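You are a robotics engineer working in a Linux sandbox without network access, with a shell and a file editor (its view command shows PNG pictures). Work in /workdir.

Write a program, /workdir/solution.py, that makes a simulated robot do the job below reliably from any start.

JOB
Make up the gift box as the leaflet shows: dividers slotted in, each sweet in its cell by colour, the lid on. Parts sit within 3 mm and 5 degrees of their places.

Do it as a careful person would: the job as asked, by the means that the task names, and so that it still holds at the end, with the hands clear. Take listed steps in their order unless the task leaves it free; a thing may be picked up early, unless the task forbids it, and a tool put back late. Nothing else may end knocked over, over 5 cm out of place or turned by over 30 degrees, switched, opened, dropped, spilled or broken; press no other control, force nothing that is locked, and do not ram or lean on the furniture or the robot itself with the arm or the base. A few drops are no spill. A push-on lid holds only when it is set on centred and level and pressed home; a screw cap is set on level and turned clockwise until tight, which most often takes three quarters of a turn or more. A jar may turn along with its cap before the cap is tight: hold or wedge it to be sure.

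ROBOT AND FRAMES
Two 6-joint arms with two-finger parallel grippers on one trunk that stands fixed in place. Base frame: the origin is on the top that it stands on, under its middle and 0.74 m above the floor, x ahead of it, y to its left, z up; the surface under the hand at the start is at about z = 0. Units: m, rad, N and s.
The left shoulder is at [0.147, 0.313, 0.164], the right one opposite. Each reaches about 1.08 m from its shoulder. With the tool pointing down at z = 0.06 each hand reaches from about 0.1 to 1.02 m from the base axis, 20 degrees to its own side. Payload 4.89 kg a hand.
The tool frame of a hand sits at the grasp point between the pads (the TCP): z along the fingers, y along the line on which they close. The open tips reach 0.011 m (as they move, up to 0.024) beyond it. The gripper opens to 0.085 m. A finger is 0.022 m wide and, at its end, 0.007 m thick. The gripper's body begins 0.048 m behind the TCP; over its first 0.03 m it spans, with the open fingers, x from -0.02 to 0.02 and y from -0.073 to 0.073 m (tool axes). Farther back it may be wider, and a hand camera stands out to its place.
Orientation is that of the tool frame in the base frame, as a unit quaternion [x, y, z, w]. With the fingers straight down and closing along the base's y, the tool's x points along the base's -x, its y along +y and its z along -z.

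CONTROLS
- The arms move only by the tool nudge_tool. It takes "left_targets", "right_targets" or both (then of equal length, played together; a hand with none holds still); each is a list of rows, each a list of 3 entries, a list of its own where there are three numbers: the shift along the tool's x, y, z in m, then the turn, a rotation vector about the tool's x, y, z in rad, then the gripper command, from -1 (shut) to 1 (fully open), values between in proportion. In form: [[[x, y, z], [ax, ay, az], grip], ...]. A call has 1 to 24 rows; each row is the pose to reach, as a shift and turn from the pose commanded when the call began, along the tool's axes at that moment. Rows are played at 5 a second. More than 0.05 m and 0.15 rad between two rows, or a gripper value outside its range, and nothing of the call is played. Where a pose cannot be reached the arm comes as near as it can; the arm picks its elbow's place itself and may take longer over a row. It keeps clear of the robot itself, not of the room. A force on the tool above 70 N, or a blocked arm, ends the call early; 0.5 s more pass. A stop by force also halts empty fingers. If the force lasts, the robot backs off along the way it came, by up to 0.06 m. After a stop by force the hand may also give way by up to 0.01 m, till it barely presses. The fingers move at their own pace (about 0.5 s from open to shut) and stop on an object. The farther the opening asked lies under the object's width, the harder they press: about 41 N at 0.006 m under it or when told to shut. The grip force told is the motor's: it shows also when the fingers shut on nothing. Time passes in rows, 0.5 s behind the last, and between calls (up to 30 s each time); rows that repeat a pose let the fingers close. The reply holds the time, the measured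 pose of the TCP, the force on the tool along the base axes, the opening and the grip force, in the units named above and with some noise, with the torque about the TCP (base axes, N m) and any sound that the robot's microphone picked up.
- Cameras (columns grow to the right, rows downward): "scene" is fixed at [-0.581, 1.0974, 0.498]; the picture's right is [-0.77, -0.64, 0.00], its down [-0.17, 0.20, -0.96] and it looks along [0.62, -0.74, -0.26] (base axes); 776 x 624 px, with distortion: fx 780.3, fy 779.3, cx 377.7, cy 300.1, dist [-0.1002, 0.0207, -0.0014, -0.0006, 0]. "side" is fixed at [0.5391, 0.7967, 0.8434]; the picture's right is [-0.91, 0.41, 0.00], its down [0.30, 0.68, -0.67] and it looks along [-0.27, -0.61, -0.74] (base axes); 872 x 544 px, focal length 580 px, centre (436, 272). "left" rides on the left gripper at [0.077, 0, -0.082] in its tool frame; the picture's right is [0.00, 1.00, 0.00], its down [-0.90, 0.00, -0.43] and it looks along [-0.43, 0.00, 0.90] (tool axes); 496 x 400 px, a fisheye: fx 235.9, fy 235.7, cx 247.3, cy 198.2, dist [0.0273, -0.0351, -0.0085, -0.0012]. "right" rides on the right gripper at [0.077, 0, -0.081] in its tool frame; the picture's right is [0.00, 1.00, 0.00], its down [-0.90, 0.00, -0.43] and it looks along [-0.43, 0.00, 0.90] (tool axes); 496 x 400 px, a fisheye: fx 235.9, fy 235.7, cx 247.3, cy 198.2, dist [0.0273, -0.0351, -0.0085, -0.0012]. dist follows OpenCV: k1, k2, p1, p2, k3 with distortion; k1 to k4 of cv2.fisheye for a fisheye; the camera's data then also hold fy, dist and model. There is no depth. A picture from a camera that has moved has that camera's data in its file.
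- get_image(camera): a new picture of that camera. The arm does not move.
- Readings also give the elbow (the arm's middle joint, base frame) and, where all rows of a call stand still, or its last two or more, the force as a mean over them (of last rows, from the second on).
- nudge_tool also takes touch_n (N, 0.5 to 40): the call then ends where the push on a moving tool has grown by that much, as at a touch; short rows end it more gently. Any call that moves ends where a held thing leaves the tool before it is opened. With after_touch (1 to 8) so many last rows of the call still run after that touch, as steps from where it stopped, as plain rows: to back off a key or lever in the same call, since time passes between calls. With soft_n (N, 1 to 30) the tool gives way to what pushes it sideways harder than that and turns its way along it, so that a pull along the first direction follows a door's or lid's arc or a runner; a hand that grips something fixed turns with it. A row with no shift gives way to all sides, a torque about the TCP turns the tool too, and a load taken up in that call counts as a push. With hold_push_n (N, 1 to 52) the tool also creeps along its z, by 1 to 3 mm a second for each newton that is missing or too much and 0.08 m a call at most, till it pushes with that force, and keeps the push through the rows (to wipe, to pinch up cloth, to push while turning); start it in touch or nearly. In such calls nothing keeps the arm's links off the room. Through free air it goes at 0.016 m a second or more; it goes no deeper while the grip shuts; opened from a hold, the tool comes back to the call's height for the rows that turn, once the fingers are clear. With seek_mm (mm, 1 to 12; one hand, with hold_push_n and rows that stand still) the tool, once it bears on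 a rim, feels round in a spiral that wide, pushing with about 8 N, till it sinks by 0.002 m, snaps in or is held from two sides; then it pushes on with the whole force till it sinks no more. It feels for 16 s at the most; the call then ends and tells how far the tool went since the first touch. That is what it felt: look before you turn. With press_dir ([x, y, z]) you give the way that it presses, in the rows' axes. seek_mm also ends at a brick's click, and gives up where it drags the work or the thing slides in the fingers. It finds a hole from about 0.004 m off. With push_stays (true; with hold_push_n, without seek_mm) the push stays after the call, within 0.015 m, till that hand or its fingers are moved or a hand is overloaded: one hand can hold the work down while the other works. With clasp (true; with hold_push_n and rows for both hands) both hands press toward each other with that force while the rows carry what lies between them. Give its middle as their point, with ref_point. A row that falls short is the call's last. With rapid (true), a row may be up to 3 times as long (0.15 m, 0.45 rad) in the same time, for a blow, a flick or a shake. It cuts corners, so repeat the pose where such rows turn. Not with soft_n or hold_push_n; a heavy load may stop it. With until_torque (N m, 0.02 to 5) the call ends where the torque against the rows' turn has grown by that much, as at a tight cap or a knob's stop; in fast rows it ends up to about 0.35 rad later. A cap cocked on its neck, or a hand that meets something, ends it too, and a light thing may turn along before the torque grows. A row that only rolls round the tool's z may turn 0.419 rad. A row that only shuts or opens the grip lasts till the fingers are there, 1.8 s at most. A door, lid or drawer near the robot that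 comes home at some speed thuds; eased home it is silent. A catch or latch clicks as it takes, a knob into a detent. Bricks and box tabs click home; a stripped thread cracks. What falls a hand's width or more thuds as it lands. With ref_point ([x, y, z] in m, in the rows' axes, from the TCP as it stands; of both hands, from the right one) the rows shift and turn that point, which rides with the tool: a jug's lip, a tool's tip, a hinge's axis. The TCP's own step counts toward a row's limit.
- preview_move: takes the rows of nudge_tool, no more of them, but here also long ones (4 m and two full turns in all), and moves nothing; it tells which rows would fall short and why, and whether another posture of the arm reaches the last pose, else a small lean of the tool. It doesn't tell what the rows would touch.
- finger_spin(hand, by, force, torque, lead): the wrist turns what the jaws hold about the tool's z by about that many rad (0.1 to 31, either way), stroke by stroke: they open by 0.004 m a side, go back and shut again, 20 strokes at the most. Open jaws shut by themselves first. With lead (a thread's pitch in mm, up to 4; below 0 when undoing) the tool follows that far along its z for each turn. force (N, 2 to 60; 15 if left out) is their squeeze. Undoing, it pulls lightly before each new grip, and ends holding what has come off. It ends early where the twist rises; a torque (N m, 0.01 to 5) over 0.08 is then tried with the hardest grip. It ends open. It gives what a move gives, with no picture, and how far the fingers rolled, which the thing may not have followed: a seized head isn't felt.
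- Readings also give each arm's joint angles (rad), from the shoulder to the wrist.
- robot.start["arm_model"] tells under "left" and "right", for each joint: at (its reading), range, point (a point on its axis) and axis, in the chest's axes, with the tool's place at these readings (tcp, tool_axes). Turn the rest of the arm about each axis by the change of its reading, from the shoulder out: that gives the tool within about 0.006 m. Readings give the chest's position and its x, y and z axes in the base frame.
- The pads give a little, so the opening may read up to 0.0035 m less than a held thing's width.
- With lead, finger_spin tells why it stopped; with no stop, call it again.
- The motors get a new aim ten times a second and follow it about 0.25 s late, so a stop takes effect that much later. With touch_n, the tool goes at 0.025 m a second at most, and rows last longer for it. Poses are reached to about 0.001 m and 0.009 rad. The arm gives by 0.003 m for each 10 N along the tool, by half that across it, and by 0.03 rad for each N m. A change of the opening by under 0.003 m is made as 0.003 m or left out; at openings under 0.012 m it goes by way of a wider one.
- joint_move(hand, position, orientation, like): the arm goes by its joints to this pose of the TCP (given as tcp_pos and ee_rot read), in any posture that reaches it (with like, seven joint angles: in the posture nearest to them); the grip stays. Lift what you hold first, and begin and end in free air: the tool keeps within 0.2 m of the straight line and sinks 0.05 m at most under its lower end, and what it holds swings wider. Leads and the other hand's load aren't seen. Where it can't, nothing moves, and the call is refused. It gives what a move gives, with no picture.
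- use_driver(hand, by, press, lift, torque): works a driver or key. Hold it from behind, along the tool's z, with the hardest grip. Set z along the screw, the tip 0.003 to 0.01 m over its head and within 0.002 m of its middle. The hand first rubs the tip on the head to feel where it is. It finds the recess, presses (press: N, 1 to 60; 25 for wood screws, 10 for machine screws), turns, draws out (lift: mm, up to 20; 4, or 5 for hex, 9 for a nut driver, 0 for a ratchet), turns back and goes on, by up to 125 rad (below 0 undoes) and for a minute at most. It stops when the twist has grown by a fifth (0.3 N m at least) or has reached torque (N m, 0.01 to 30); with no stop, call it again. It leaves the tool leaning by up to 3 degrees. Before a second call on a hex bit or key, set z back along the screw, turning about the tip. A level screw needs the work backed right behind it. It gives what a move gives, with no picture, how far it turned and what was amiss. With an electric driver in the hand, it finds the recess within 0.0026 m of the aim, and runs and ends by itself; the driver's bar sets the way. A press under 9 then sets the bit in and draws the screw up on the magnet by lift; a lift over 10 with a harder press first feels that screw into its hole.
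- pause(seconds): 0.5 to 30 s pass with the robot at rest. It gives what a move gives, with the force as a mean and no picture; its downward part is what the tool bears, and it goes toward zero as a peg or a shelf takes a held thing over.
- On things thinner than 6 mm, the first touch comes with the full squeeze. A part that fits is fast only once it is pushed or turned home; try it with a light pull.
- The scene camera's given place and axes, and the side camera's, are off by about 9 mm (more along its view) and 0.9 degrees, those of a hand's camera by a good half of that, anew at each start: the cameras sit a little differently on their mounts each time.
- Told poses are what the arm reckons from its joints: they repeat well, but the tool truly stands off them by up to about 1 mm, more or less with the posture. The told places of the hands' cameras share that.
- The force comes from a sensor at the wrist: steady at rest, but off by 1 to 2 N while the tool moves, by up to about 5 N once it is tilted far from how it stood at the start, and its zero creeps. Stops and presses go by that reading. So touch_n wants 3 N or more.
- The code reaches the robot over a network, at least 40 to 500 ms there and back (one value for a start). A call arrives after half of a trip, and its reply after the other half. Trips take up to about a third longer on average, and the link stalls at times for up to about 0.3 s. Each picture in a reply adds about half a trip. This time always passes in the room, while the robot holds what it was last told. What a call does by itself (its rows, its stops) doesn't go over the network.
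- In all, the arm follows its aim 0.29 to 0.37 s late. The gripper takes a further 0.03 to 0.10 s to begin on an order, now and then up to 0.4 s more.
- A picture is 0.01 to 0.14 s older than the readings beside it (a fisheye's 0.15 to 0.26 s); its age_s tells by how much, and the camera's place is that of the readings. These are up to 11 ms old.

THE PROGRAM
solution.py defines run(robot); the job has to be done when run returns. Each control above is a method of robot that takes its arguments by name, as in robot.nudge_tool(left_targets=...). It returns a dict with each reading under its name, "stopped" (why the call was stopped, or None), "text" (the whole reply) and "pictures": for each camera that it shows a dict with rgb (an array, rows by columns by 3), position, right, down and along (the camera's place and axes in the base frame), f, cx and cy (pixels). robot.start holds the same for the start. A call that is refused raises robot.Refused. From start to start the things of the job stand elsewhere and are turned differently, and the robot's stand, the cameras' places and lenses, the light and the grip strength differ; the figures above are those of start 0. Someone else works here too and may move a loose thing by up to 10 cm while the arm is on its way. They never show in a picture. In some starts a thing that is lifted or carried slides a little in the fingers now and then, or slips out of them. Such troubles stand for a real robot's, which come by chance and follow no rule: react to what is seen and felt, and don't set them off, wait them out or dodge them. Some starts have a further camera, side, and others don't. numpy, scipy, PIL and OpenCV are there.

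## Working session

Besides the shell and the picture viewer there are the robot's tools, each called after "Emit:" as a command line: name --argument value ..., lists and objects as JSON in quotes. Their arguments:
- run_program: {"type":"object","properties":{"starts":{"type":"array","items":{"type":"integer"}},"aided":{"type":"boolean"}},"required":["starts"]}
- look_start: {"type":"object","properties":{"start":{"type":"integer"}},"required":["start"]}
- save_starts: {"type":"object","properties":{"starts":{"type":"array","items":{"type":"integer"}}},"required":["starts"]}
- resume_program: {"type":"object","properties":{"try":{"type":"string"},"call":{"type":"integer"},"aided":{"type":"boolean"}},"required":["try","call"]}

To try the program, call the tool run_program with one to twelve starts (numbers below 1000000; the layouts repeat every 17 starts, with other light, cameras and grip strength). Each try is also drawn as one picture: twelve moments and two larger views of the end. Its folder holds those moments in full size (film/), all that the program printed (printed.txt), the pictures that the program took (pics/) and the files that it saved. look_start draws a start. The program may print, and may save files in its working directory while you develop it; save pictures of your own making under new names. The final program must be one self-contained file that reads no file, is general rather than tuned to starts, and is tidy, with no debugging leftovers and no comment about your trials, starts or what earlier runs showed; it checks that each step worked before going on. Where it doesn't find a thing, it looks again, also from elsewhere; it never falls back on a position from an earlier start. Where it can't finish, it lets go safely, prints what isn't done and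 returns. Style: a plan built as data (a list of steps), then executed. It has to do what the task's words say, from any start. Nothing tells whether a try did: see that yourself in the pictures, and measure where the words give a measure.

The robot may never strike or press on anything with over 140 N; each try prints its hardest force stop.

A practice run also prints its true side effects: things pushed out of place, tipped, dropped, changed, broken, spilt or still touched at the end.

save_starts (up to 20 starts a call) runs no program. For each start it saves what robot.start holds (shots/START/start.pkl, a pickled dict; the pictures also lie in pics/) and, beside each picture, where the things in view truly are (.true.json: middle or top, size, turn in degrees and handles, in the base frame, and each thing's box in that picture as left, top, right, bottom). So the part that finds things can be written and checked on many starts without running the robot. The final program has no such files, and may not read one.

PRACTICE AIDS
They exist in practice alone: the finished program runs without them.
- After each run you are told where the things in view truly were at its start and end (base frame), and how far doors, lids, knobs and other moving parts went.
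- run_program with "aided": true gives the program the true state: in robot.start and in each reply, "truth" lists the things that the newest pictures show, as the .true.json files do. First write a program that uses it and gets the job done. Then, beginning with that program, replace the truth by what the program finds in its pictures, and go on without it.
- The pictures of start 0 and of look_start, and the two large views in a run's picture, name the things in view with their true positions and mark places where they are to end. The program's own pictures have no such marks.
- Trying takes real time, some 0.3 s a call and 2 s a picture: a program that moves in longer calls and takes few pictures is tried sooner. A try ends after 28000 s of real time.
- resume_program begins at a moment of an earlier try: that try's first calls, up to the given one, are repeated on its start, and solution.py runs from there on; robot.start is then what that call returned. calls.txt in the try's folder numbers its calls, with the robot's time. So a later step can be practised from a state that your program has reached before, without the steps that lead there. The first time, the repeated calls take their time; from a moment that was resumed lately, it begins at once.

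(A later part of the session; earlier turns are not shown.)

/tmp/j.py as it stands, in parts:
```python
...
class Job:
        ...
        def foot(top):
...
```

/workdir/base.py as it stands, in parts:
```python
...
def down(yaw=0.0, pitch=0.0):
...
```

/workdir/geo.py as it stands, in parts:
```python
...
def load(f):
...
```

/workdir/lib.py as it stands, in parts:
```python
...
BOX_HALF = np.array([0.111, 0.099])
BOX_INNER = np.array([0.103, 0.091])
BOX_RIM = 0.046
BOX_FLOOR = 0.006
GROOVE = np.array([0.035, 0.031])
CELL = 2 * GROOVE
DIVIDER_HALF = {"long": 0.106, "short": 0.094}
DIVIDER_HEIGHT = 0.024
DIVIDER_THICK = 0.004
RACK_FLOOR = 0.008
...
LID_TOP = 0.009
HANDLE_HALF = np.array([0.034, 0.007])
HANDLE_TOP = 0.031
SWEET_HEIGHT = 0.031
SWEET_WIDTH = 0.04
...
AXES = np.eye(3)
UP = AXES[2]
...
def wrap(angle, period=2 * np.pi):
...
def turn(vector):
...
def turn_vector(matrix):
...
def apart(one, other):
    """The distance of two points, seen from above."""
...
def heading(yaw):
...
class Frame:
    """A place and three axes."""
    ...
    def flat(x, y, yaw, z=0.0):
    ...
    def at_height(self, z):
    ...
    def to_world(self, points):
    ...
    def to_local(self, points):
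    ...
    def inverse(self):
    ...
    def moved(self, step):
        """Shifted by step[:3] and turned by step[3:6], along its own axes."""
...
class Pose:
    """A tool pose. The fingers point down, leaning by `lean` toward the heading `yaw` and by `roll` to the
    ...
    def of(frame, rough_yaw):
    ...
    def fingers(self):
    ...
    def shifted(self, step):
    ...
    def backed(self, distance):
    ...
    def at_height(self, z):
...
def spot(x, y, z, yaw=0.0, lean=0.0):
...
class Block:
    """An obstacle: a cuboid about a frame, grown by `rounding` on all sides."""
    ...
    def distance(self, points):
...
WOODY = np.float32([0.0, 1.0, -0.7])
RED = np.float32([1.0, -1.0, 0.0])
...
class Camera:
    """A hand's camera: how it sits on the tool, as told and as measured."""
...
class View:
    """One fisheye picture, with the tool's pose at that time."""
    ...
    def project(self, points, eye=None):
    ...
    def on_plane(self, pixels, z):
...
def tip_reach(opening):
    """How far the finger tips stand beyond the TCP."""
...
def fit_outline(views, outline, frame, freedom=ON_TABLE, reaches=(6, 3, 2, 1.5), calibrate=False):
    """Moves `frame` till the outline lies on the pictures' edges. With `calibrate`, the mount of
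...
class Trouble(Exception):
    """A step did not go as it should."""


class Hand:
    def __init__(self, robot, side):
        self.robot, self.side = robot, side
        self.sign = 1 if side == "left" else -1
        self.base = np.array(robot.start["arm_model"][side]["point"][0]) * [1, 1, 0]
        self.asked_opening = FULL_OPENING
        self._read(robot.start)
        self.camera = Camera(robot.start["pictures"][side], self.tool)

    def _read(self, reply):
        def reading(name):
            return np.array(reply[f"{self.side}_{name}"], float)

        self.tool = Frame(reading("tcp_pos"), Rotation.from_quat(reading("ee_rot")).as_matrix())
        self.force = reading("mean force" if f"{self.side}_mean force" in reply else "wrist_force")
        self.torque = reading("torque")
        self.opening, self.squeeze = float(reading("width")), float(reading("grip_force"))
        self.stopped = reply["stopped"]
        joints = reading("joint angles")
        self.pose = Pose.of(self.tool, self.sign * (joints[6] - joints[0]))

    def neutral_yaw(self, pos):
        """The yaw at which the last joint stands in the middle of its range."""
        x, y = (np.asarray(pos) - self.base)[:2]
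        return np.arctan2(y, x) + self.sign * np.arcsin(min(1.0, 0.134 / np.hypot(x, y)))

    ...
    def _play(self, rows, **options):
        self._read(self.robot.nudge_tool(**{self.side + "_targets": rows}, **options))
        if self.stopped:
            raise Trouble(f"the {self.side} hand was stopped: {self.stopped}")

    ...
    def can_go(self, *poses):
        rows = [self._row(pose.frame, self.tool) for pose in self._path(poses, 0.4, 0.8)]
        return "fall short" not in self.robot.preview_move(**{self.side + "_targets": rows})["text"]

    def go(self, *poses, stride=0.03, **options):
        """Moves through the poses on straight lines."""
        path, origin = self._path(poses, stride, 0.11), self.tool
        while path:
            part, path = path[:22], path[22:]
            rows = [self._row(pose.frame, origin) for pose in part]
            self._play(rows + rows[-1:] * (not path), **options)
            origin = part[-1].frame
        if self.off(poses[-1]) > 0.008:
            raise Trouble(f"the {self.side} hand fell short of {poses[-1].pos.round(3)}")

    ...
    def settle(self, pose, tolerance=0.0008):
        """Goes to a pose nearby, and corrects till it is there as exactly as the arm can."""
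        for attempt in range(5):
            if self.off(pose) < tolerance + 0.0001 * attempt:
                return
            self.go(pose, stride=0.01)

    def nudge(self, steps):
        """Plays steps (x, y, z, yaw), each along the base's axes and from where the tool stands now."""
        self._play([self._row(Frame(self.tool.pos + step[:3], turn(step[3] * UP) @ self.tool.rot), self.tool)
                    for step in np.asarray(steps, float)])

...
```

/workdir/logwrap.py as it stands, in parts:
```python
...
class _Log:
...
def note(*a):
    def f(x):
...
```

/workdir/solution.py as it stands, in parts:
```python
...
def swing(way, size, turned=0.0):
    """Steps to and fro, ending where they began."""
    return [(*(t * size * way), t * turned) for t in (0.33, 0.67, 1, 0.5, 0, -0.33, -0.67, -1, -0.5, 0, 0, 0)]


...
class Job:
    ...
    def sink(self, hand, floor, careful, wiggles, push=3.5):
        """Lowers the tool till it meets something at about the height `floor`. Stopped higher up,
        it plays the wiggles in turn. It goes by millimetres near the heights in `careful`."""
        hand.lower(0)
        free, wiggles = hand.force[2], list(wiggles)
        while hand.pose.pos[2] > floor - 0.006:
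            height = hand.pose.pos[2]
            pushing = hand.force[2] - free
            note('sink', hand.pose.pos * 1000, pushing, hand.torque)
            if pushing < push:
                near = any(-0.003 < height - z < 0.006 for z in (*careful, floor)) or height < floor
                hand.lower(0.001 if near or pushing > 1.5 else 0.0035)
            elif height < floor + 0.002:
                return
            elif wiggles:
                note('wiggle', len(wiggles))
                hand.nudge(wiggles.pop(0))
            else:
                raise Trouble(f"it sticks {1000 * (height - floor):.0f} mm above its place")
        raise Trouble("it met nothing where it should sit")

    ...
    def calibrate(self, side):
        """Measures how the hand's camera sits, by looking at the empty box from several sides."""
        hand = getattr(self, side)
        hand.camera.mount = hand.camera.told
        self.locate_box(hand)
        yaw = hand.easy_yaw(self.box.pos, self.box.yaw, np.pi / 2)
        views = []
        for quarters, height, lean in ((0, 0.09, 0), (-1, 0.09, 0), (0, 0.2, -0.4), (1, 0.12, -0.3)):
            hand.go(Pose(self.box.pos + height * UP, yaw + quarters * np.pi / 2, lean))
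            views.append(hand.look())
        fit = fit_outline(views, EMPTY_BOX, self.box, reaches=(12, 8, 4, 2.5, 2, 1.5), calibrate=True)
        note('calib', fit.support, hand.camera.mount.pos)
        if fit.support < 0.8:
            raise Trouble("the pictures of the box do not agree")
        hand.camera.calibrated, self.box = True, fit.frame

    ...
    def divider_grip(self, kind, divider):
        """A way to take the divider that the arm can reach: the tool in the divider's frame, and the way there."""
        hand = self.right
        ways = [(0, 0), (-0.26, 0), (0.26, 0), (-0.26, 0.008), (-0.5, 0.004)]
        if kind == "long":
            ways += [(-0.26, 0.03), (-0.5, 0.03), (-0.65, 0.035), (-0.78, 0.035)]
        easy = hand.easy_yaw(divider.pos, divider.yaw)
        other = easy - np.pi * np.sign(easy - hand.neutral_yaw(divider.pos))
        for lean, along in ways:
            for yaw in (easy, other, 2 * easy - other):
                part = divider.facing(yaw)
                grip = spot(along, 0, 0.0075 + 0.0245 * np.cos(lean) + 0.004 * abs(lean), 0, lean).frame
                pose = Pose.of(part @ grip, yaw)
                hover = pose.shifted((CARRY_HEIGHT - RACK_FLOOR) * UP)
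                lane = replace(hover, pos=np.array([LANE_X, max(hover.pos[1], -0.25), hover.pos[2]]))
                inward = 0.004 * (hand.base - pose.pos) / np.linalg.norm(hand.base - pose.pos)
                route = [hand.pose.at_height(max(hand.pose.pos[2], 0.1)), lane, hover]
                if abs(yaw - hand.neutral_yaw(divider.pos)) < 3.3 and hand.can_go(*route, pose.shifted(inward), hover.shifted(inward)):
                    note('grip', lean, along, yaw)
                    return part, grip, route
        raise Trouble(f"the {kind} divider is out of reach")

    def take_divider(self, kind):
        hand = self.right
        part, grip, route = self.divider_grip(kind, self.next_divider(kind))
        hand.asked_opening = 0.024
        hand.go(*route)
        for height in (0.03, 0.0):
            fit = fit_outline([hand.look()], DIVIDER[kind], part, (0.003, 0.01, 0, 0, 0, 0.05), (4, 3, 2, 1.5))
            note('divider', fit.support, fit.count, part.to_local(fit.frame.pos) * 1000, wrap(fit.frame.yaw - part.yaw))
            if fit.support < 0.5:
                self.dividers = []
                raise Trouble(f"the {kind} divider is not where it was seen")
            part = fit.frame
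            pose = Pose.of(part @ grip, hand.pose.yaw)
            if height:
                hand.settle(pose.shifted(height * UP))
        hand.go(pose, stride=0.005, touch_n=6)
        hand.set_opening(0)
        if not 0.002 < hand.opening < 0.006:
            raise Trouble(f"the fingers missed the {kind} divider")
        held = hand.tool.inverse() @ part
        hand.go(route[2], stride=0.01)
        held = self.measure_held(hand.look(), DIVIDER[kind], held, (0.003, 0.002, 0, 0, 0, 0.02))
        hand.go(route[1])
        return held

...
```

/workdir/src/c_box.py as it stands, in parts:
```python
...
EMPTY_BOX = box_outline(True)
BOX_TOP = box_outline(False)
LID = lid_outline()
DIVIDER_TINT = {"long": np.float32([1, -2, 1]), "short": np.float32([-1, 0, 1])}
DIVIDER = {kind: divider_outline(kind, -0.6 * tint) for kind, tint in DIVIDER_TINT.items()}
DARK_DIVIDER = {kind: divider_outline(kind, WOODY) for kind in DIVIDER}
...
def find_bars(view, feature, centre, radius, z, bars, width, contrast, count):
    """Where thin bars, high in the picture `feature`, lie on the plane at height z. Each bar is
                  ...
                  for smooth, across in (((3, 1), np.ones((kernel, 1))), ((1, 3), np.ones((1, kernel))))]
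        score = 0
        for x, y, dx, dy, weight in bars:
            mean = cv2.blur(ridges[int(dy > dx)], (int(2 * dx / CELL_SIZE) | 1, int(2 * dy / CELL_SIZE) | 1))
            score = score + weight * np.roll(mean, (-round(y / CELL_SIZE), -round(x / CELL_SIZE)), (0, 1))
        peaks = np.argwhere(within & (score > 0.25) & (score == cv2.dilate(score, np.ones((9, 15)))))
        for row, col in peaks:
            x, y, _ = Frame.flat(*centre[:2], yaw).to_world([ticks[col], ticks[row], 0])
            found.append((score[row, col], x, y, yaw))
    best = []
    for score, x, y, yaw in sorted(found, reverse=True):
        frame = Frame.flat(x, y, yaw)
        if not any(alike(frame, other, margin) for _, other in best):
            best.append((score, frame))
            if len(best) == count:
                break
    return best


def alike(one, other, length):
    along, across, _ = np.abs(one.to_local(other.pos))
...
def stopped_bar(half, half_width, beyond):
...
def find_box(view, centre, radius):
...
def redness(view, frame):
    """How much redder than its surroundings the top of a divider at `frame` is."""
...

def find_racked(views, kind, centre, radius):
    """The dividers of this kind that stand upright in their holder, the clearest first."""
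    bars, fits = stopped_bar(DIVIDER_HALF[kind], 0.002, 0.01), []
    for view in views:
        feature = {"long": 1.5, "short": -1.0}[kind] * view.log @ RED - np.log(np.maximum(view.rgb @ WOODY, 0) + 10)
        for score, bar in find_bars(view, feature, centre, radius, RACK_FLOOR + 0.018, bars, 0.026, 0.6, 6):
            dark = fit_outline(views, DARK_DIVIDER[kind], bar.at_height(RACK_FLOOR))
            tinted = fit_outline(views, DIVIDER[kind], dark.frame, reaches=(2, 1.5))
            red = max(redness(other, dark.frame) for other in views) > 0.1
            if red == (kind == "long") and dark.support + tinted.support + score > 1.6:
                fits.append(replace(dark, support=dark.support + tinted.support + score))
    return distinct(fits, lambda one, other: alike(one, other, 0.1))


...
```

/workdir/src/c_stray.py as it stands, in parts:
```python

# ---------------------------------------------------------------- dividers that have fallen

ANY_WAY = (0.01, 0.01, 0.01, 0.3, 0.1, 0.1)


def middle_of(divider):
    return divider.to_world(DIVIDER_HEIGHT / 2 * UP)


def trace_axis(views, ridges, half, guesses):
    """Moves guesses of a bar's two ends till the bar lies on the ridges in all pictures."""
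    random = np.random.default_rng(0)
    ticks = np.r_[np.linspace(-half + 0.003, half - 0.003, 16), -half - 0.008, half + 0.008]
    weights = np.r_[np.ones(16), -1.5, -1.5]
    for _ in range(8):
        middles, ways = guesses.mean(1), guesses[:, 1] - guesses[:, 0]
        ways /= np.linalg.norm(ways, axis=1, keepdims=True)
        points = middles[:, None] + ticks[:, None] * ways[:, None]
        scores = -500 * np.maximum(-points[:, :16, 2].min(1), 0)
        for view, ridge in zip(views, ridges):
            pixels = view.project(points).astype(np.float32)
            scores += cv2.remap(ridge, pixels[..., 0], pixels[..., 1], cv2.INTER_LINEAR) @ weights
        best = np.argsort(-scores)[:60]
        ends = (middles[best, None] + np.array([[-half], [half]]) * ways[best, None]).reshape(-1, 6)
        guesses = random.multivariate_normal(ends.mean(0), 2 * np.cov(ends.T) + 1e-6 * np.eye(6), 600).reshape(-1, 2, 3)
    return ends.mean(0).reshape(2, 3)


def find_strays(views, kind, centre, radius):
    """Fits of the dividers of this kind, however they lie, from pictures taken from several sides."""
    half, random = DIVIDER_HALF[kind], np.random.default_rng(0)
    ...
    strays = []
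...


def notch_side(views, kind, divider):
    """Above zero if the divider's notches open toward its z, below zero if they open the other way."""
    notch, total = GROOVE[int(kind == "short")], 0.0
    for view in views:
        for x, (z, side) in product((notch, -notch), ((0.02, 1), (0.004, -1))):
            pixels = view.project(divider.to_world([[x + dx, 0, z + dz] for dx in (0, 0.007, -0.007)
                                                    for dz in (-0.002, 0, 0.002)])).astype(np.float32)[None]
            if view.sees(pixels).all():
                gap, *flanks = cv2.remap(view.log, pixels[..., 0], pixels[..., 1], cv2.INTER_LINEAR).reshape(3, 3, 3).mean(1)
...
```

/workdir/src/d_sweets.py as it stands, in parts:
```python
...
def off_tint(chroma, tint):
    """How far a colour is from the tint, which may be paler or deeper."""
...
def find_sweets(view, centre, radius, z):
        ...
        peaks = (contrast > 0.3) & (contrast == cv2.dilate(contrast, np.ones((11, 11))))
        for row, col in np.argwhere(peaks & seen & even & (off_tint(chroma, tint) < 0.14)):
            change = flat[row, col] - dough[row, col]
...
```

```bash
cd /workdir; python3 - <<'E'
p='src/c_box.py'; s=open(p).read()
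a=s.index('def find_racked(')
s=s[:a]+'''def find_racked(views, kind, centre, radius):
    """The dividers of this kind that stand upright in their holder, the clearest first."""
    bars, found = stopped_bar(DIVIDER_HALF[kind], 0.002, 0.01), []
    for view in views:
        feature = {"long": 1.5, "short": -1.0}[kind] * view.log @ RED - np.log(np.maximum(view.rgb @ WOODY, 0) + 10)
        for score, bar in find_bars(view, feature, centre, radius, RACK_FLOOR + 0.018, bars, 0.026, 0.6, 6):
            dark = fit_outline(views, DARK_DIVIDER[kind], bar.at_height(RACK_FLOOR))
            score += dark.support + fit_outline(views, DIVIDER[kind], dark.frame, reaches=(2, 1.5)).support
            red = max(redness(other, dark.frame) for other in views) > 0.1
            if score > 1.6 and red == (kind == "long"):
                found.append((score, dark.frame))
    return distinct(found, alike)
'''
s=s.replace('''    best = []
    for score, x, y, yaw in sorted(found, reverse=True):
        frame = Frame.flat(x, y, yaw)
        if not any(alike(frame, other, margin) for _, other in best):
            best.append((score, frame))
            if len(best) == count:
                break
    return best


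def alike(one, other, length):''','''    return distinct(found, lambda one, other: alike(one, other, margin), count)


def distinct(found, same, count=6):
    """Of pairs of a score and a frame, the best ones that are not the same as a better one."""
    kept = []
    for score, frame in sorted(found, key=lambda pair: -pair[0]):
        if len(kept) < count and not any(same(frame, other) for _, other in kept):
            kept.append((score, frame))
    return kept


def alike(one, other, length=0.1):''')
s=s.replace('''            found.append((score[row, col], x, y, yaw))''','''            found.append((score[row, col], Frame.flat(x, y, yaw)))''')
s=s.replace('''    """The dividers of this kind that stand upright in their holder, the clearest first."""''','''    """Scores and frames of the dividers of this kind that stand upright in their holder."""''')
open(p,'w').write(s)

p='src/c_stray.py'; s=open(p).read()
a=s.index('def find_strays('); b=s.index('def notch_side(')
s=s[:a]+'''def trace_bars(views, tint, half, half_width, centre, radius):
    """Frames in the middles of bars of this tint, with x along them, from pictures taken from several sides."""
    random = np.random.default_rng(0)
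    features = [cv2.blur(view.log, (2, 2)) @ tint for view in views]
    ridges = [view.clear * np.tanh(cv2.morphologyEx(feature, cv2.MORPH_TOPHAT, np.ones((35, 35))) / 0.4)
              for view, feature in zip(views, features)]
    ridges = [cv2.GaussianBlur(ridge, (0, 0), 2.5).astype(np.float32) for ridge in ridges]
    frames = []
    for view, feature in zip(views, features):
        for _, bar in find_bars(view, feature, centre, radius, 0.03, stopped_bar(half, half_width, 0.012), 0.05, 0.4, 3):
            ends = bar.to_world([[-half, 0, 0.03], [half, 0, 0.03]])
            guesses = view.on_plane(view.project(ends), random.uniform(0, 0.08, (2000, 2)))
            guesses += random.normal(0, 0.004, guesses.shape) + random.normal(0, 0.01, (2000, 1, 1)) * bar.rot[:, 0]
            start, end = trace_axis(views, ridges, half, guesses)
            x, y, z = end - start
            if all(np.abs((start + end) / 2 - frame.pos).max() > 0.004 for frame in frames):
                rot = turn(np.arctan2(y, x) * UP) @ turn(-np.arctan2(z, np.hypot(x, y)) * AXES[1])
                frames.append(Frame((start + end) / 2, rot))
    return frames


def find_strays(views, kind, centre, radius):
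    """The dividers of this kind, however they lie. Each frame's z is the side that belongs up."""
    found = []
    for bar in trace_bars(views, DIVIDER_TINT[kind], DIVIDER_HALF[kind], 0.003, centre, radius):
        for roll in np.radians([0, 35, 90, 145]):
            guess = bar @ Frame(np.zeros(3), turn(roll * AXES[0])) @ DIVIDER_MIDDLE.inverse()
            fit = fit_outline(views, DIVIDER[kind], guess, ANY_WAY, (7, 5, 3, 2, 1.5))
            if fit.support > 0.45:
                found.append((fit.support, fit.frame @ DIVIDER_MIDDLE))
    strays = []
    for support, middle in distinct(found, lambda one, other: np.linalg.norm(one.pos - other.pos) < 0.02):
        side = notch_side(views, kind, middle) * {"long": 1, "short": -1}[kind]
        note('stray', kind, support, side, middle.pos * 1000, middle.rot[2])
        if abs(side) > 0.6:
            strays.append(middle @ Frame(np.zeros(3), turn(np.pi * (side < 0) * AXES[0])) @ DIVIDER_MIDDLE.inverse())
    return strays


'''+s[b:]
s=s.replace('''def middle_of(divider):
    return divider.to_world(DIVIDER_HEIGHT / 2 * UP)


''','').replace('ANY_WAY = (0.01, 0.01, 0.01, 0.3, 0.1, 0.1)','ANY_WAY = (0.01, 0.01, 0.01, 0.3, 0.1, 0.1)\nDIVIDER_MIDDLE = Frame.flat(0, 0, 0, DIVIDER_HEIGHT / 2)')
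s=s.replace('def notch_side(views, kind, divider):','def notch_side(views, kind, middle):').replace("if the divider's notches open toward its z,","if the notches open toward the z of the frame in a divider's middle,").replace('((0.02, 1), (0.004, -1))','((0.008, 1), (-0.008, -1))').replace('view.project(divider.to_world([[x + dx','view.project(middle.to_world([[x + dx').replace('''
                                                    for dz in''','''
                                                   for dz in''')
s=s.replace(' below zero if they open the other way."""',' else below."""')
s=s.replace('dividers that have fallen','dividers and a lid that have fallen')
s=s.rstrip()+'''


def find_fallen_lid(views, centre, radius):
    """The lid, also if it lies on something or leans on it."""
    fits = []
    for bar in trace_bars(views, RED, HANDLE_HALF[0], HANDLE_HALF[1], centre, radius):
        for tilt in [np.zeros(3)] + [0.2 * heading(k * np.pi / 4) for k in range(8)]:
            handle = Frame.flat(*bar.pos[:2], bar.yaw, bar.pos[2]) @ Frame(np.zeros(3), turn(tilt))
            guess = handle @ Frame.flat(0, 0, 0, -(LID_TOP + HANDLE_TOP) / 2)
            fits.append(fit_outline(views, LID, guess, ANY_WAY, (10, 7, 5, 3, 2, 1.5)))
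    note('fallen lid', [round(f.support, 2) for f in fits])
    return max((fit for fit in fits if fit.support > 0.5), key=lambda fit: fit.support, default=None)
'''
open(p,'w').write(s)

p='src/d_sweets.py'; s=open(p).read()
s=s.replace('(off_tint(chroma, tint) < 0.14)):','tinted):').replace('''        for row, col in np.argwhere(peaks & seen''','''        tinted = off_tint(chroma, tint) < max(0.14, 0.18 * np.linalg.norm(tint))
        for row, col in np.argwhere(peaks & seen''')
open(p,'w').write(s)
E
cat > src/m_hand.py <<'E'


# ---------------------------------------------------------------- the hands

FULL_OPENING = 0.085
WRIST_LENGTH = 0.242
TRAVEL_HEIGHT = 0.11
REST_HEIGHT = 0.33
ELBOW_ROOM = 0.31


class Trouble(Exception):
    """A step did not go as it should."""


@dataclass
class Load:
    """What a hand holds: the part's frame in the tool's, and the pose at which to put it back."""
    held: Frame
    origin: Pose


def hand_points(pose, opening):
    """Points on the outside of the fingers, the gripper's body and the camera."""
    tip, pad = tip_reach(opening), opening / 2
    rows = [(0.011, pad, tip), (0.011, pad + 0.007, tip), (0.011, pad + 0.007, tip - 0.025),
            (0.008, pad + 0.012, tip - 0.011), (0.008, pad + 0.012, tip - 0.03), (0.02, pad + 0.012, tip - 0.045),
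            (0.014, pad + 0.032, tip - 0.047), (0.02, 0.01, -0.048), (0.04, 0.02, -0.078)]
    points = [(x, side * y, z) for half, y, z in rows for side in (1, -1) for x in np.linspace(-half, half, 7)]
    return pose.frame.to_world(points + [(x, y, -0.075) for x in (0.06, 0.08, 0.1) for y in (-0.02, 0, 0.02)])


def room(pose, opening, blocks):
    """How far the hand would be from the nearest of the blocks."""
    points = hand_points(pose, opening)
    return min(block.distance(points) for block in blocks)


def clear_of_back(pose):
    """Whether a leaning wrist stays in front of the leaflet and the wall behind the work."""
    x, _, z = pose.backed(WRIST_LENGTH).pos
    return x < max(pose.pos[0] + 0.02, 0.44 + 0.25 * z)


class Hand:
    def __init__(self, robot, side):
        self.robot, self.side = robot, side
        self.sign = 1 if side == "left" else -1
        self.base = np.array(robot.start["arm_model"][side]["point"][0]) * [1, 1, 0]
        self.rest = spot(0.38, self.sign * 0.55, REST_HEIGHT)
        self.asked_opening = FULL_OPENING
        self.load = None
        self._read(robot.start)
        self.free_force = self.force
        self.camera = Camera(robot.start["pictures"][side], self.tool)

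    # ------------------------------------------------------------ readings

    def _read(self, reply):
        def reading(name):
            return np.array(reply[f"{self.side}_{name}"], float)

        self.tool = Frame(reading("tcp_pos"), Rotation.from_quat(reading("ee_rot")).as_matrix())
        self.force = reading("mean force" if f"{self.side}_mean force" in reply else "wrist_force")[2]
        self.torque = reading("torque")
        self.opening, self.squeeze = float(reading("width")), float(reading("grip_force"))
        self.stopped = reply["stopped"]
        joints = reading("joint angles")
        self.pose = Pose.of(self.tool, self.sign * (joints[6] - joints[0]))

    def wait(self):
        self._read(self.robot.pause(seconds=0.6))

    def tare(self):
        self.wait()
        self.free_force = self.force

    @property
    def push(self):
        """How hard the tool presses down."""
        return self.force - self.free_force

    @property
    def gripping(self):
        return self.squeeze > 0.5 and self.opening > 0.002

    def look(self):
        picture = self.robot.get_image(camera=self.side)["pictures"][self.side]
        return View(picture, self.camera, self.tool.pos, self.opening)

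    def off(self, pose):
        """How far the tool, or a point beside it, is from where it would be at that pose."""
        return np.linalg.norm([*(pose.pos - self.pose.pos), *((pose.angles - self.pose.angles) * [0.1, 0.1, 0.03])])

    # ------------------------------------------------------------ planning

    def neutral_yaw(self, pos):
        """The yaw at which the last joint stands in the middle of its range."""
        x, y = (pos - self.base)[:2]
        return np.arctan2(y, x) + self.sign * np.arcsin(min(1.0, 0.134 / np.hypot(x, y)))

    def easy_yaw(self, pos, yaw, period=np.pi):
        neutral = self.neutral_yaw(pos)
        return neutral + wrap(yaw - neutral, period)

    def pose_for(self, tool):
        pose = Pose.of(tool, 0)
        return replace(pose, yaw=self.easy_yaw(pose.pos, pose.yaw, 2 * np.pi))

    def twist(self, pose):
        return abs(pose.yaw - self.neutral_yaw(pose.pos))

    def outward(self, pos):
        return heading(np.arctan2(pos[1] - self.base[1], pos[0] - self.base[0]))

    def route(self, goal):
        """The poses that lead to the goal: over the things on the table, and around the arm's own foot."""
        height = 0 if self.load else TRAVEL_HEIGHT
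        ends = [pose.at_height(max(pose.pos[2], height)) for pose in (self.pose, goal)]
        if apart(self.pose.pos, goal.pos) < 0.12 and abs(self.pose.yaw - goal.yaw) < 0.5:
            return [*ends, goal]
        wide = [pose.shifted(max(ELBOW_ROOM - apart(pose.pos, self.base), 0) * self.outward(pose.pos)) for pose in ends]
        return [ends[0], *wide, ends[1], goal]

    def _path(self, poses, stride, swing):
        path, last = [], self.pose
        for pose in poses:
            steps = max(np.linalg.norm(pose.pos - last.pos) / stride, np.abs(pose.angles - last.angles).sum() / swing)
            for t in np.linspace(0, 1, int(np.ceil(steps)) + 1)[1:]:
                path.append(Pose(last.pos + t * (pose.pos - last.pos), *(last.angles + t * (pose.angles - last.angles))))
            last = pose
        return path or [last]

    def _row(self, frame, origin):
        grip = float(np.clip(2 * self.asked_opening / FULL_OPENING - 1, -1, 1))
        step = origin.inverse() @ frame
        return [step.pos.tolist(), turn_vector(step.rot).tolist(), grip]

    def can_reach(self, goal, *further):
        """Whether the arm can travel to the goal and go on through the further poses."""
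        path = self._path([*self.route(goal), *further], 0.4, 0.8)
        if not all(clear_of_back(pose) for pose in (goal, *further)):
            return False
        try:
            reply = self.robot.preview_move(**{self.side + "_targets": [self._row(p.frame, self.tool) for p in path]})
        except self.robot.Refused:
            return False
        return "fall short" not in reply["text"]

    def can_pick(self, pose, lift):
        """Whether the arm can come down onto the pose and rise again, with a little to spare."""
        spare = pose.shifted(-0.004 * self.outward(pose.pos))
        return self.twist(pose) < 3.3 and self.can_reach(pose.shifted(lift * UP), spare, spare.shifted(lift * UP))

    # ------------------------------------------------------------ moving

    def _send(self, rows, **options):
        try:
            self._read(self.robot.nudge_tool(**{self.side + "_targets": rows}, **options))
        except self.robot.Refused as refusal:
            raise Trouble(f"the {self.side} hand could not move: {refusal}") from refusal

    def _play(self, rows, **options):
        self._send(rows, **options)
        if self.load and not self.gripping:
            raise Trouble(f"it has slipped out of the {self.side} hand")
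        if self.stopped and "as much as was asked" not in self.stopped:
            raise Trouble(f"the {self.side} hand was stopped: {self.stopped}")

    def go(self, *poses, stride=0.03, **options):
        """Moves through the poses on straight lines. False if it ends early, at a touch that was asked for."""
        path, origin = self._path(poses, stride, 0.11), self.tool
        while path:
            part, path = path[:22], path[22:]
            rows = [self._row(pose.frame, origin) for pose in part]
            self._play(rows + rows[-1:] * (not path), **options)
            if self.stopped:
                return False
            origin = part[-1].frame
        if self.off(poses[-1]) > 0.008:
            raise Trouble(f"the {self.side} hand fell short of {poses[-1].pos.round(3)}")
        return True

    def travel(self, goal):
        self.go(*self.route(goal))

    def settle(self, pose, tolerance=0.0008):
        """Goes to a pose nearby, and corrects till it is there as exactly as the arm can."""
        for attempt in range(5):
            if self.off(pose) < tolerance + 0.0001 * attempt:
                return
            self.go(pose, stride=0.01)

    def nudge(self, steps):
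        """Plays steps (x, y, z, yaw), each along the base's axes and from where the tool stands now."""
        self._play([self._row(Frame(self.tool.pos + step[:3], turn(step[3] * UP) @ self.tool.rot), self.tool)
                    for step in np.asarray(steps, float)])

    def lower(self, depth):
        self.nudge([(0, 0, -depth, 0)] * 3)

    def rise(self, height):
        self.nudge([(0, 0, height * t * t, 0) for t in np.linspace(0.2, 1, 7)] + [(0, 0, height, 0)])

    def press_down(self, force, lowest, step):
        """Lowers the tool step by step till it presses with that force. False if it gets to `lowest` first."""
        while self.push < force:
            if self.pose.pos[2] < lowest:
                return False
            self.lower(step)
        return True

    def set_opening(self, opening):
        self.asked_opening = opening
        for _ in range(3):
            self._send([self._row(self.tool, self.tool)] * 3)
            if not self.stopped:
                return
        raise Trouble(f"the {self.side} fingers were stopped: {self.stopped}")

    def let_go(self, play):
        self.load = None
        self.set_opening(self.opening + play)
E
cat > job.py <<'E'


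# ---------------------------------------------------------------- the bench

CARRY_HEIGHT = BOX_RIM + 0.015
WALL = (BOX_HALF + BOX_INNER) / 2
SURVEY_RADIUS = 0.17
BOX_AREA = np.array([0.33, -0.03, 0])
BOX_SPOTS = [spot(0.36, -0.03, 0.26, 0, -0.2), spot(0.35, 0.08, 0.24, -0.5, -0.3), spot(0.35, -0.14, 0.24, 0.5, -0.3)]


def line_in_box(kind, offsets, side, z=0.0):
    """A frame in the box that runs as a divider of this kind does, at one of the offsets from the middle."""
    if kind == "long":
        return Frame.flat(0, side * offsets[1], 0, z)
    return Frame.flat(side * offsets[0], 0, np.pi / 2, z)


def divider_block(kind, frame):
    return Block(frame @ DIVIDER_MIDDLE, (DIVIDER_HALF[kind], DIVIDER_THICK / 2, DIVIDER_HEIGHT / 2))


def sweet_block(top):
    return Block(Frame.flat(*top[:2], 0, top[2] - SWEET_WIDTH / 2), (0, 0, 0), SWEET_WIDTH / 2)


def swing(way, size, turned=0.0):
    """Steps to and fro, ending where they began."""
    return [(*(t * size * way), t * turned) for t in (0.33, 0.67, 1, 0.5, 0, -0.33, -0.67, -1, -0.5, 0, 0, 0)]


def circle(size):
    return [(*(size * heading(a)), 0) for a in np.arange(13) * np.pi / 6] + [(0, 0, 0, 0)] * 3


class Bench:
    """The two hands, and what is known about the things in front of them."""

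    def __init__(self, robot):
        self.left, self.right = Hand(robot, "left"), Hand(robot, "right")
        self.box = None
        self.racked = {}     # kind: frames of dividers in the holder
        self.slotted = []    # kind and frame in the box, of each divider that is in
        self.loose = []      # sweets outside the box
        self.vacated = []    # where the tops of the sweets were that have been taken
        self.filled = {}     # cell: whether its sweet was seen to stand right
        self.lost = None     # where a part left the hand that is not in its place

    def other(self, hand):
        return self.left if hand is self.right else self.right

    def use(self, hand):
        """Gives the hand, once the other one is out of its way."""
        other = self.other(hand)
        if other.off(other.rest) > 0.01:
            other.travel(other.rest)
        return hand

    def looks(self, hand, spots):
        """Pictures from those of the spots that the hand can get to."""
        if not hand.load:
            hand.asked_opening = FULL_OPENING
        for pose in spots:
            if hand.can_reach(pose):
                hand.travel(pose)
                yield hand.look()

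    def survey(self, hand, place):
        """Pictures of a place from three sides."""
        x, y = np.clip(place[0] + 0.08, 0.3, 0.44), place[1]
        corners = [(x, y + 0.09), (x, y - 0.09), (min(x + 0.12, 0.44) if x < 0.38 else x - 0.1, y)]
        views = list(self.looks(self.use(hand), [spot(*corner, 0.17, 0, -0.3) for corner in corners]))
        if len(views) < 2:
            raise Trouble(f"the {hand.side} hand can't get a look at {place[:2].round(2)}")
        if self.in_box(place, 0.05) and not self.track_box(views):
            self.locate_box(hand)
        return views

    def locate_box(self, hand):
        spots = [replace(hand.pose, pos=pose.pos) for pose in BOX_SPOTS] if hand.load else BOX_SPOTS
        for view in self.looks(hand, spots):
            fit = find_box(view, BOX_AREA, 0.25)
            if fit:
                self.box = Frame.flat(*fit.frame.pos[:2], fit.frame.yaw).facing(self.box.yaw if self.box else 0)
                return
        raise Trouble("the box was not found")

    def track_box(self, views):
        """Measures the box anew. False if the pictures don't show it where it was."""
        fit = fit_outline(views, BOX_TOP, self.box)
        note('track', fit.support, fit.weakest, self.box.to_local(fit.frame.pos) * 1000, wrap(fit.frame.yaw - self.box.yaw))
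        if fit.support > 0.55 and fit.weakest > 0.4:
            self.box = fit.frame
        return self.box is fit.frame

    def hover(self, hand, aim):
        """Goes to the pose that `aim` gives for the box where it now is, and gives a picture from there."""
        confirmed = False
        for _ in range(3):
            hand.travel(aim())
            view, before = hand.look(), self.box
            if self.track_box([view]) or confirmed:
                return view
            opening = hand.asked_opening
            self.locate_box(hand)
            hand.asked_opening, confirmed = opening, apart(before.pos, self.box.pos) < 0.004
        raise Trouble("the box is not where it was seen")

    def in_box(self, point, margin=0.0):
        return bool(np.all(np.abs(self.box.to_local(point)[:2]) < BOX_HALF + margin))

    def cell_top(self, cell):
        """Where the top of the sweet in this cell belongs."""
        return self.box.to_world([*(CELL * cell), BOX_FLOOR + SWEET_HEIGHT])

    def blocks(self):
        """What the hands must not run into."""
        walls = [Block(self.box @ line_in_box(kind, WALL, side), (half, 0.004, BOX_RIM))
                 for kind, half in zip(("long", "short"), BOX_HALF) for side in (1, -1)]
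        tops = [sweet.top for sweet in self.loose] + [self.cell_top(cell) for cell, done in self.filled.items() if done]
        return (walls + [divider_block(kind, self.box @ place) for kind, place in self.slotted]
                + [sweet_block(top) for top in tops])

    def over(self, hand, place, height):
        """The pose that holds the hand's load level over `place`, a frame in the box, with its foot at that height."""
        return hand.pose_for(self.box @ place.at_height(height) @ hand.load.held.inverse())

    def level(self, hand, place, height):
        """Comes from that height to press the load onto the box's rim. That sets it level in the
        fingers, and tells how high it is in them."""
        self.hover(hand, lambda: self.over(hand, place, height))
        hand.tare()
        hand.go(self.over(hand, place, BOX_RIM + 0.005), stride=0.003, touch_n=9)
        hand.lower(0)
        if not hand.press_down(8, self.over(hand, place, BOX_RIM - 0.006).pos[2], 0.001):
            raise Trouble("it did not meet the box's rim")
        part = hand.tool @ hand.load.held
        note('level', (part.pos[2] - BOX_RIM) * 1000, part.rot[2, :2], hand.push)
        hand.load.held = hand.tool.inverse() @ Frame.flat(*part.pos[:2], part.yaw, BOX_RIM)
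        hand.rise(0.009)

    def sink(self, hand, place, ledges, gentle, wiggles):
        """Lowers the load from just over the rim to `place`, slowly at the heights `ledges` where it may
        catch. Held up, it plays the wiggles in turn. Gives whether it is home, and the torque felt at the rim."""
        offset = self.over(hand, place, 0).pos[2]
        hand.tare()
        free, loaded, wiggles = [hand.torque], [], list(wiggles)
        while (foot := hand.pose.pos[2] - offset) > place.pos[2] - 0.005:
            above, entering = foot - place.pos[2], foot > BOX_RIM - 0.009
            note('sink', foot * 1000, hand.push, hand.torque)
            if entering:
                (loaded if hand.push > 0.7 else free).append(hand.torque)
            if hand.push < (7 if above < 0.004 else gentle if entering else 3.5):
                near = entering or any(-0.003 < foot - z < 0.006 for z in (*ledges, place.pos[2])) or above < 0
                hand.lower(0.001 if near or hand.push > 1.5 else 0.0035)
            elif above < 0.002 or not wiggles:
                return above < 0.002, np.mean(loaded or free, 0) - np.mean(free, 0)
            else:
                note('wiggle', len(wiggles))
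                hand.nudge(wiggles.pop(0))
        raise Trouble("it met nothing where it should sit")

    def recover(self):
        """After a step has failed: sets down what is held, raises the hands, and forgets what may have moved."""
        self.racked, self.loose = {}, []
        for hand in sorted((self.left, self.right), key=lambda hand: hand.load is not None):
            hand.wait()
            for action in (self._put_back, self._withdraw):
                try:
                    action(hand)
                except Trouble as trouble:
                    print(f"  while recovering: {trouble}")
                    if hand.load and not hand.gripping:
                        self.lost, hand.load = hand.tool.pos, None

    def _put_back(self, hand):
        if hand.load and hand.gripping:
            hand.rise(0.04)
            above = hand.load.origin.at_height(hand.load.origin.pos[2] + CARRY_HEIGHT)
            if hand.can_reach(above):
                hand.travel(above)
            hand.tare()
            hand.press_down(2.5, 0.02, 0.002)
        if hand.load:
            self.lost, hand.load = hand.tool.pos, None

    @staticmethod
    def _withdraw(hand):
        if hand.pose.pos[2] < TRAVEL_HEIGHT + 0.02 and not hand.load:
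            hand.let_go(0.005 if hand.opening > 0.03 else 0.012)
            hand.go(hand.pose.backed(0.04), stride=0.008)
            hand.go(hand.pose.at_height(max(hand.pose.pos[2], TRAVEL_HEIGHT + 0.03)))


def clear_hands(bench):
    for hand in (bench.right, bench.left):
        hand.go(hand.pose.at_height(REST_HEIGHT if hand.pose.pos[2] > 0.2 else 0.15))
        hand.travel(hand.rest)


def calibrate(bench, side):
    """Measures how the hand's camera sits, by looking at the empty box from several sides."""
    hand = bench.use(getattr(bench, side))
    hand.camera.mount = hand.camera.told
    bench.locate_box(hand)
    yaw = hand.easy_yaw(bench.box.pos, bench.box.yaw, np.pi / 2)
    views = []
    for quarters, height, lean in ((0, 0.09, 0), (-1, 0.09, 0), (0, 0.2, -0.4), (1, 0.12, -0.3)):
        hand.go(Pose(bench.box.pos + height * UP, yaw + quarters * np.pi / 2, lean))
        views.append(hand.look())
    fit = fit_outline(views, EMPTY_BOX, bench.box, reaches=(12, 8, 4, 2.5, 2, 1.5), calibrate=True)
    note('calib', fit.support, hand.camera.mount.pos)
    if fit.support < 0.8:
        raise Trouble("the pictures of the box do not agree")
    hand.camera.calibrated, bench.box = True, fit.frame


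def clamp(hand, part, width):
    """Shuts the fingers on a rigid part, which they turn square to them and pull to their middle."""
    hand.set_opening(0)
    note('clamp', hand.opening, hand.squeeze)
    if abs(hand.opening - width + 0.0005) > 0.0025:
        raise Trouble("the fingers did not get hold of it")
    held = hand.tool.inverse() @ part
    across = held.rot[:, np.abs(held.rot[1]).argmax()]
    squaring = turn(np.cross(across * np.sign(across[1]), AXES[1]))
    held = Frame(np.zeros(3), squaring) @ held
    return replace(held, pos=held.pos - (held @ DIVIDER_MIDDLE).pos * AXES[1])


def measure_load(hand, view, outline, freedom):
    fit = fit_outline([view], outline, view.tool @ hand.load.held, freedom, (4, 3, 2, 1.5))
    note('held', fit.support, (view.tool @ hand.load.held).to_local(fit.frame.pos) * 1000, wrap(fit.frame.yaw - (view.tool @ hand.load.held).yaw))
    if fit.support > 0.4:
        hand.load.held = view.tool.inverse() @ fit.frame


# ---------------------------------------------------------------- dividers

RACK_AREA = np.array([0.23, -0.28, 0])
RACK_SPOTS = [spot(0.29, -0.25, 0.26, 0, -0.3), spot(0.38, -0.33, 0.26, 0, -0.3), spot(0.3, -0.2, 0.18, -0.8, -0.1),
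              spot(0.38, -0.42, 0.18, 0.3, -0.5)]
MEETING = np.array([0.33, 0.0, 0.1])

# Ways to take a divider, as the tool's lean and its distance from the middle. Leaning lets the arm reach close to
# its own foot. Seated fingers must miss the crossing dividers, and a flat divider's middle is left to the other hand.
CENTRED_GRIPS = [(0, 0), (-0.26, 0), (0.26, 0), (-0.26, 0.008), (-0.5, 0.004), (-0.65, 0)]
GRIPS = {"long": CENTRED_GRIPS + [(-0.26, 0.03), (-0.5, 0.03), (-0.65, 0.03), (-0.78, 0.035), (-0.65, 0.05),
                                  (-0.78, 0.05), (-0.65, 0.07), (-0.78, 0.07), (0, 0.06), (0, -0.06)],
         "short": CENTRED_GRIPS + [(-0.65, 0.012), (-0.78, 0.012), (0, 0.055), (0, -0.055), (-0.4, 0.06)],
         "flat": [(0, along) for along in (0.055, -0.055, 0.07, -0.07, 0.043, -0.043, 0, 0.083, -0.083)]
         + [(lean, along) for lean in (-0.3, -0.55, -0.75) for along in (0.055, 0.07, 0.083, 0)]}


def lies_flat(divider):
    return abs(divider.rot[2, 1]) > abs(divider.rot[2, 2])


def in_holder(bench, divider):
    return divider.rot[2, 2] > 0.97 and abs(divider.pos[2] - RACK_FLOOR) < 0.004 and not bench.in_box(divider.pos)


def sideways(held, along=0.0):
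    """The freedom of a divider between the fingers to shift and to swing toward one of them."""
    axis, freedom = np.abs(held.rot[1]).argmax(), np.zeros(6)
    freedom[[0, axis, 6 - axis]] = along, 0.005, 0.04
    return freedom


def racked_divider(bench, kind):
    views = []
    if not bench.racked.get(kind):
        for view in bench.looks(bench.use(bench.right), RACK_SPOTS):
            views.append(view)
            if len(views) > 1:
                bench.racked = {each: [frame for _, frame in find_racked(views[-2:], each, RACK_AREA, 0.25)
                                       if not bench.in_box(frame.pos, 0.01)] for each in DIVIDER}
                if bench.racked[kind]:
                    break
    return (bench.racked[kind].pop(0), []) if bench.racked.get(kind) else None


def fallen_divider(bench, kind, places):
    """A divider that is neither in the holder nor in its grooves, and the other dividers around it."""
    for place in places:
        views = bench.survey(bench.right, place)
        slotted = [bench.box @ frame for _, frame in bench.slotted]
        strays = {each: [frame for frame in find_strays(views, each, place, SURVEY_RADIUS)
                         if not any(alike(frame, other) and abs(frame.pos[2] - BOX_FLOOR) < 0.004
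                                    and frame.rot[2, 2] > 0.9 for other in slotted)] for each in DIVIDER}
        for divider in strays[kind]:
            if not in_holder(bench, divider):
                return divider, [divider_block(each, frame) for each in strays for frame in strays[each]
                                 if frame is not divider]
    return None


def divider_poses(hand, kind, divider):
    """Poses at which the hand could take the divider from above, the best first."""
    sides = [divider @ DIVIDER_MIDDLE @ Frame(np.zeros(3), turn(k * np.pi / 2 * AXES[0])) for k in range(4)]
    top = max(sides, key=lambda side: side.rot[2, 2])
    top = top @ Frame(np.zeros(3), turn(-np.clip(np.arctan2(*top.rot[2, 1:]), -0.15, 0.15) * AXES[0]))
    easy = hand.easy_yaw(top.pos, top.yaw)
    other = easy - np.pi * np.sign(easy - hand.neutral_yaw(top.pos))
    for lean, along in GRIPS["flat" if lies_flat(divider) else kind]:
        grip = spot(along, 0, 0.0245 * np.cos(lean) + 0.004 * abs(lean) - 0.0045, 0, lean)
        for yaw in (easy, other, 2 * easy - other):
            yield Pose.of(top.facing(yaw) @ grip.frame, yaw)


def close_in(hand, kind, divider, pose, back, along):
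    """Looks at the divider from afar and from the offset `back`, and gives it and the pose to grip it."""
    grip, views = divider.inverse() @ pose.frame, []
    for last in (False, True):
        views.append(hand.look())
        fit = fit_outline(views, DIVIDER[kind], divider, sideways(grip.inverse(), along), (5, 3, 2, 1.5))
        note('divider', fit.support, divider.to_local(fit.frame.pos) * 1000, turn_vector(divider.rot.T @ fit.frame.rot))
        if fit.support < 0.4:
            raise Trouble(f"the {kind} divider is not where it was seen")
        divider, pose = fit.frame, Pose.of(fit.frame @ grip, pose.yaw)
        hand.settle(pose.shifted(back), 0.0015 if last else 0.0008)
    return divider, pose


def take_divider(bench, kind):
    """Gives the hand that has taken a divider of this kind."""
    if bench.lost is None:
        found = racked_divider(bench, kind) or fallen_divider(bench, kind, [bench.box.pos, RACK_AREA])
    else:
        found = fallen_divider(bench, kind, [bench.lost, bench.box.pos]) or racked_divider(bench, kind)
    if not found:
        bench.lost = None
        raise Trouble(f"no {kind} divider was found")
    divider, neighbours = found
    width = DIVIDER_HEIGHT if lies_flat(divider) else DIVIDER_THICK
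    opening, lift = width + 0.018, max(CARRY_HEIGHT - divider.pos[2], 0.04)
    hand, blocks = bench.use(bench.right), bench.blocks() + neighbours
    poses = sorted(divider_poses(hand, kind, divider), key=lambda pose: -min(room(pose, opening, blocks) // 0.001, 3))
    pose = next((pose for pose in poses if hand.can_pick(pose, lift)), None)
    if not pose:
        raise Trouble(f"the {kind} divider is out of reach")
    note('grip', lies_flat(divider), pose.angles, divider.to_local(pose.pos) * 1000, room(pose, opening, blocks))
    hand.asked_opening = opening
    hand.travel(pose.shifted(lift * UP))
    divider, pose = close_in(hand, kind, divider, pose, 0.03 * UP, 0.003)
    hand.tare()
    if hand.go(pose.shifted(0.008 * UP), stride=0.004, touch_n=4):
        hand.lower(0)
        hand.press_down(2, pose.pos[2] + 0.0007, 0.0013)
    note('reached', (hand.pose.pos - pose.pos) * 1000, hand.push)
    if hand.pose.pos[2] > pose.pos[2] + 0.009:
        raise Trouble(f"something is in the way to the {kind} divider")
    if hand.push > 1.5:
        hand.lower(-0.0022)
    hand.load = Load(clamp(hand, divider, width), hand.pose)
    hand.go(hand.pose.shifted(lift * UP), stride=0.01)
    return hand


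def hand_over(bench, giver, kind):
    """Passes the divider to the other hand, which grips it a quarter turn nearer to its top edge."""
    taker, held = bench.other(giver), giver.load.held
    facing = Pose(MEETING, 0, 0, -taker.sign * np.pi / 4)
    middles = [Frame(MEETING, turn(k * np.pi * UP) @ turn((2 * j + 1) * np.pi / 4 * AXES[0]))
               for k in (0, 1) for j in range(4)]
    for middle in sorted(middles, key=lambda middle: middle.rot[:, 2] @ facing.fingers):
        shown = giver.pose_for(middle @ DIVIDER_MIDDLE.inverse() @ held.inverse())
        if shown.fingers[2] < 0 < shown.fingers[1] * taker.sign and giver.can_reach(shown):
            break
    else:
        raise Trouble("the hands can't meet")
    giver.travel(shown)
    divider = giver.tool @ held
    along = giver.pose.backed(0.02).pos[0] - MEETING[0]
    pose = facing.shifted(-np.sign(along) * max(0.055 - abs(along), 0) * AXES[0]).backed(0.019)
    width = DIVIDER_THICK if abs(divider.rot[:, 2] @ pose.fingers) > 0.7 else DIVIDER_HEIGHT
    taker.asked_opening = width + 0.022
    taker.travel(pose.backed(0.08))
    divider, pose = close_in(taker, kind, divider, pose, -0.04 * pose.fingers, 0)
    if not taker.go(pose, stride=0.005, touch_n=5):
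        raise Trouble("the hands got in each other's way")
    taken = clamp(taker, divider, width)
    giver.let_go(0.016)
    taker.load = Load(taken, bench.hand_origin(taker, taken))
    giver.go(giver.pose.backed(0.07), stride=0.012)
    return bench.use(taker)


def slot_divider(bench, kind, side):
    hand = take_divider(bench, kind)
    while hand.load.held.rot[2, 2] > -0.5:
        hand = hand_over(bench, hand, kind)
    groove = line_in_box(kind, GROOVE, side, BOX_FLOOR)
    options = [(groove @ flip, line_in_box(kind, WALL, wall) @ flip)
               for flip in (Frame.flat(0, 0, 0), Frame.flat(0, 0, np.pi)) for wall in (side, -side)]
    for place, wall in sorted(options, key=lambda option: hand.twist(bench.over(hand, option[0].at_height(0), 0))):
        if hand.can_reach(bench.over(hand, wall, CARRY_HEIGHT), bench.over(hand, wall, BOX_RIM),
                          bench.over(hand, place, BOX_RIM), bench.over(hand, place, BOX_FLOOR)):
            break
    else:
        raise Trouble("its grooves are out of reach")
    ledges = [BOX_FLOOR + DIVIDER_HEIGHT] if kind == "short" else []
    height = max(CARRY_HEIGHT, (hand.tool @ hand.load.held).pos[2])
    for _ in range(5):
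        bench.level(hand, wall, height)
        view = bench.hover(hand, lambda: bench.over(hand, place, BOX_RIM + 0.006))
        measure_load(hand, view, DIVIDER[kind], sideways(hand.load.held))
        hand.settle(bench.over(hand, place, BOX_RIM + 0.003))
        along, across = (bench.box @ place).rot.T[:2]
        wiggles = [swing(across, 0.0015), swing(along, 0.0018), circle(0.002), swing(along, 0.003), swing(across, 0, 0.02)]
        home, torque = bench.sink(hand, place, ledges, 1.6, wiggles)
        note('home', home, (hand.tool @ hand.load.held).pos[2] * 1000, torque @ across)
        if home:
            break
        if abs(torque @ across) > 0.06:
            hand.load.held = hand.load.held @ Frame.flat(-0.003 * np.sign(torque @ across), 0, 0)
        height = BOX_RIM + 0.032
        hand.go(hand.pose.at_height(bench.over(hand, place, height).pos[2]), stride=0.005)
    else:
        raise Trouble("it does not go into its grooves")
    hand.lower(-0.002)
    hand.let_go(0.012)
    bench.lost = hand.tool.pos
    hand.rise(0.07)
    view = hand.look()
    bench.track_box([view])
    fit = fit_outline([view], DIVIDER[kind], bench.box @ place, (0, 0.002, 0, 0, 0, 0.01), (3, 2, 1.5))
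    note('seated', fit.support, (bench.box @ place).to_local(fit.frame.pos) * 1000)
    if fit.support < 0.4 or apart(fit.frame.pos, (bench.box @ place).pos) > 0.003:
        raise Trouble("it does not show in its grooves")
    bench.slotted.append((kind, place))
    bench.lost = None
E
python3 - <<'E'
p='/workdir/job.py'; s=open(p).read()
s=s.replace("    taker.load = Load(taken, bench.hand_origin(taker, taken))\n","    taker.load = Load(taken, taker.pose_for(bench.box.at_height(BOX_RIM) @ taken.inverse()))\n")
open(p,'w').write(s)
E
```

```text
(no output)
```

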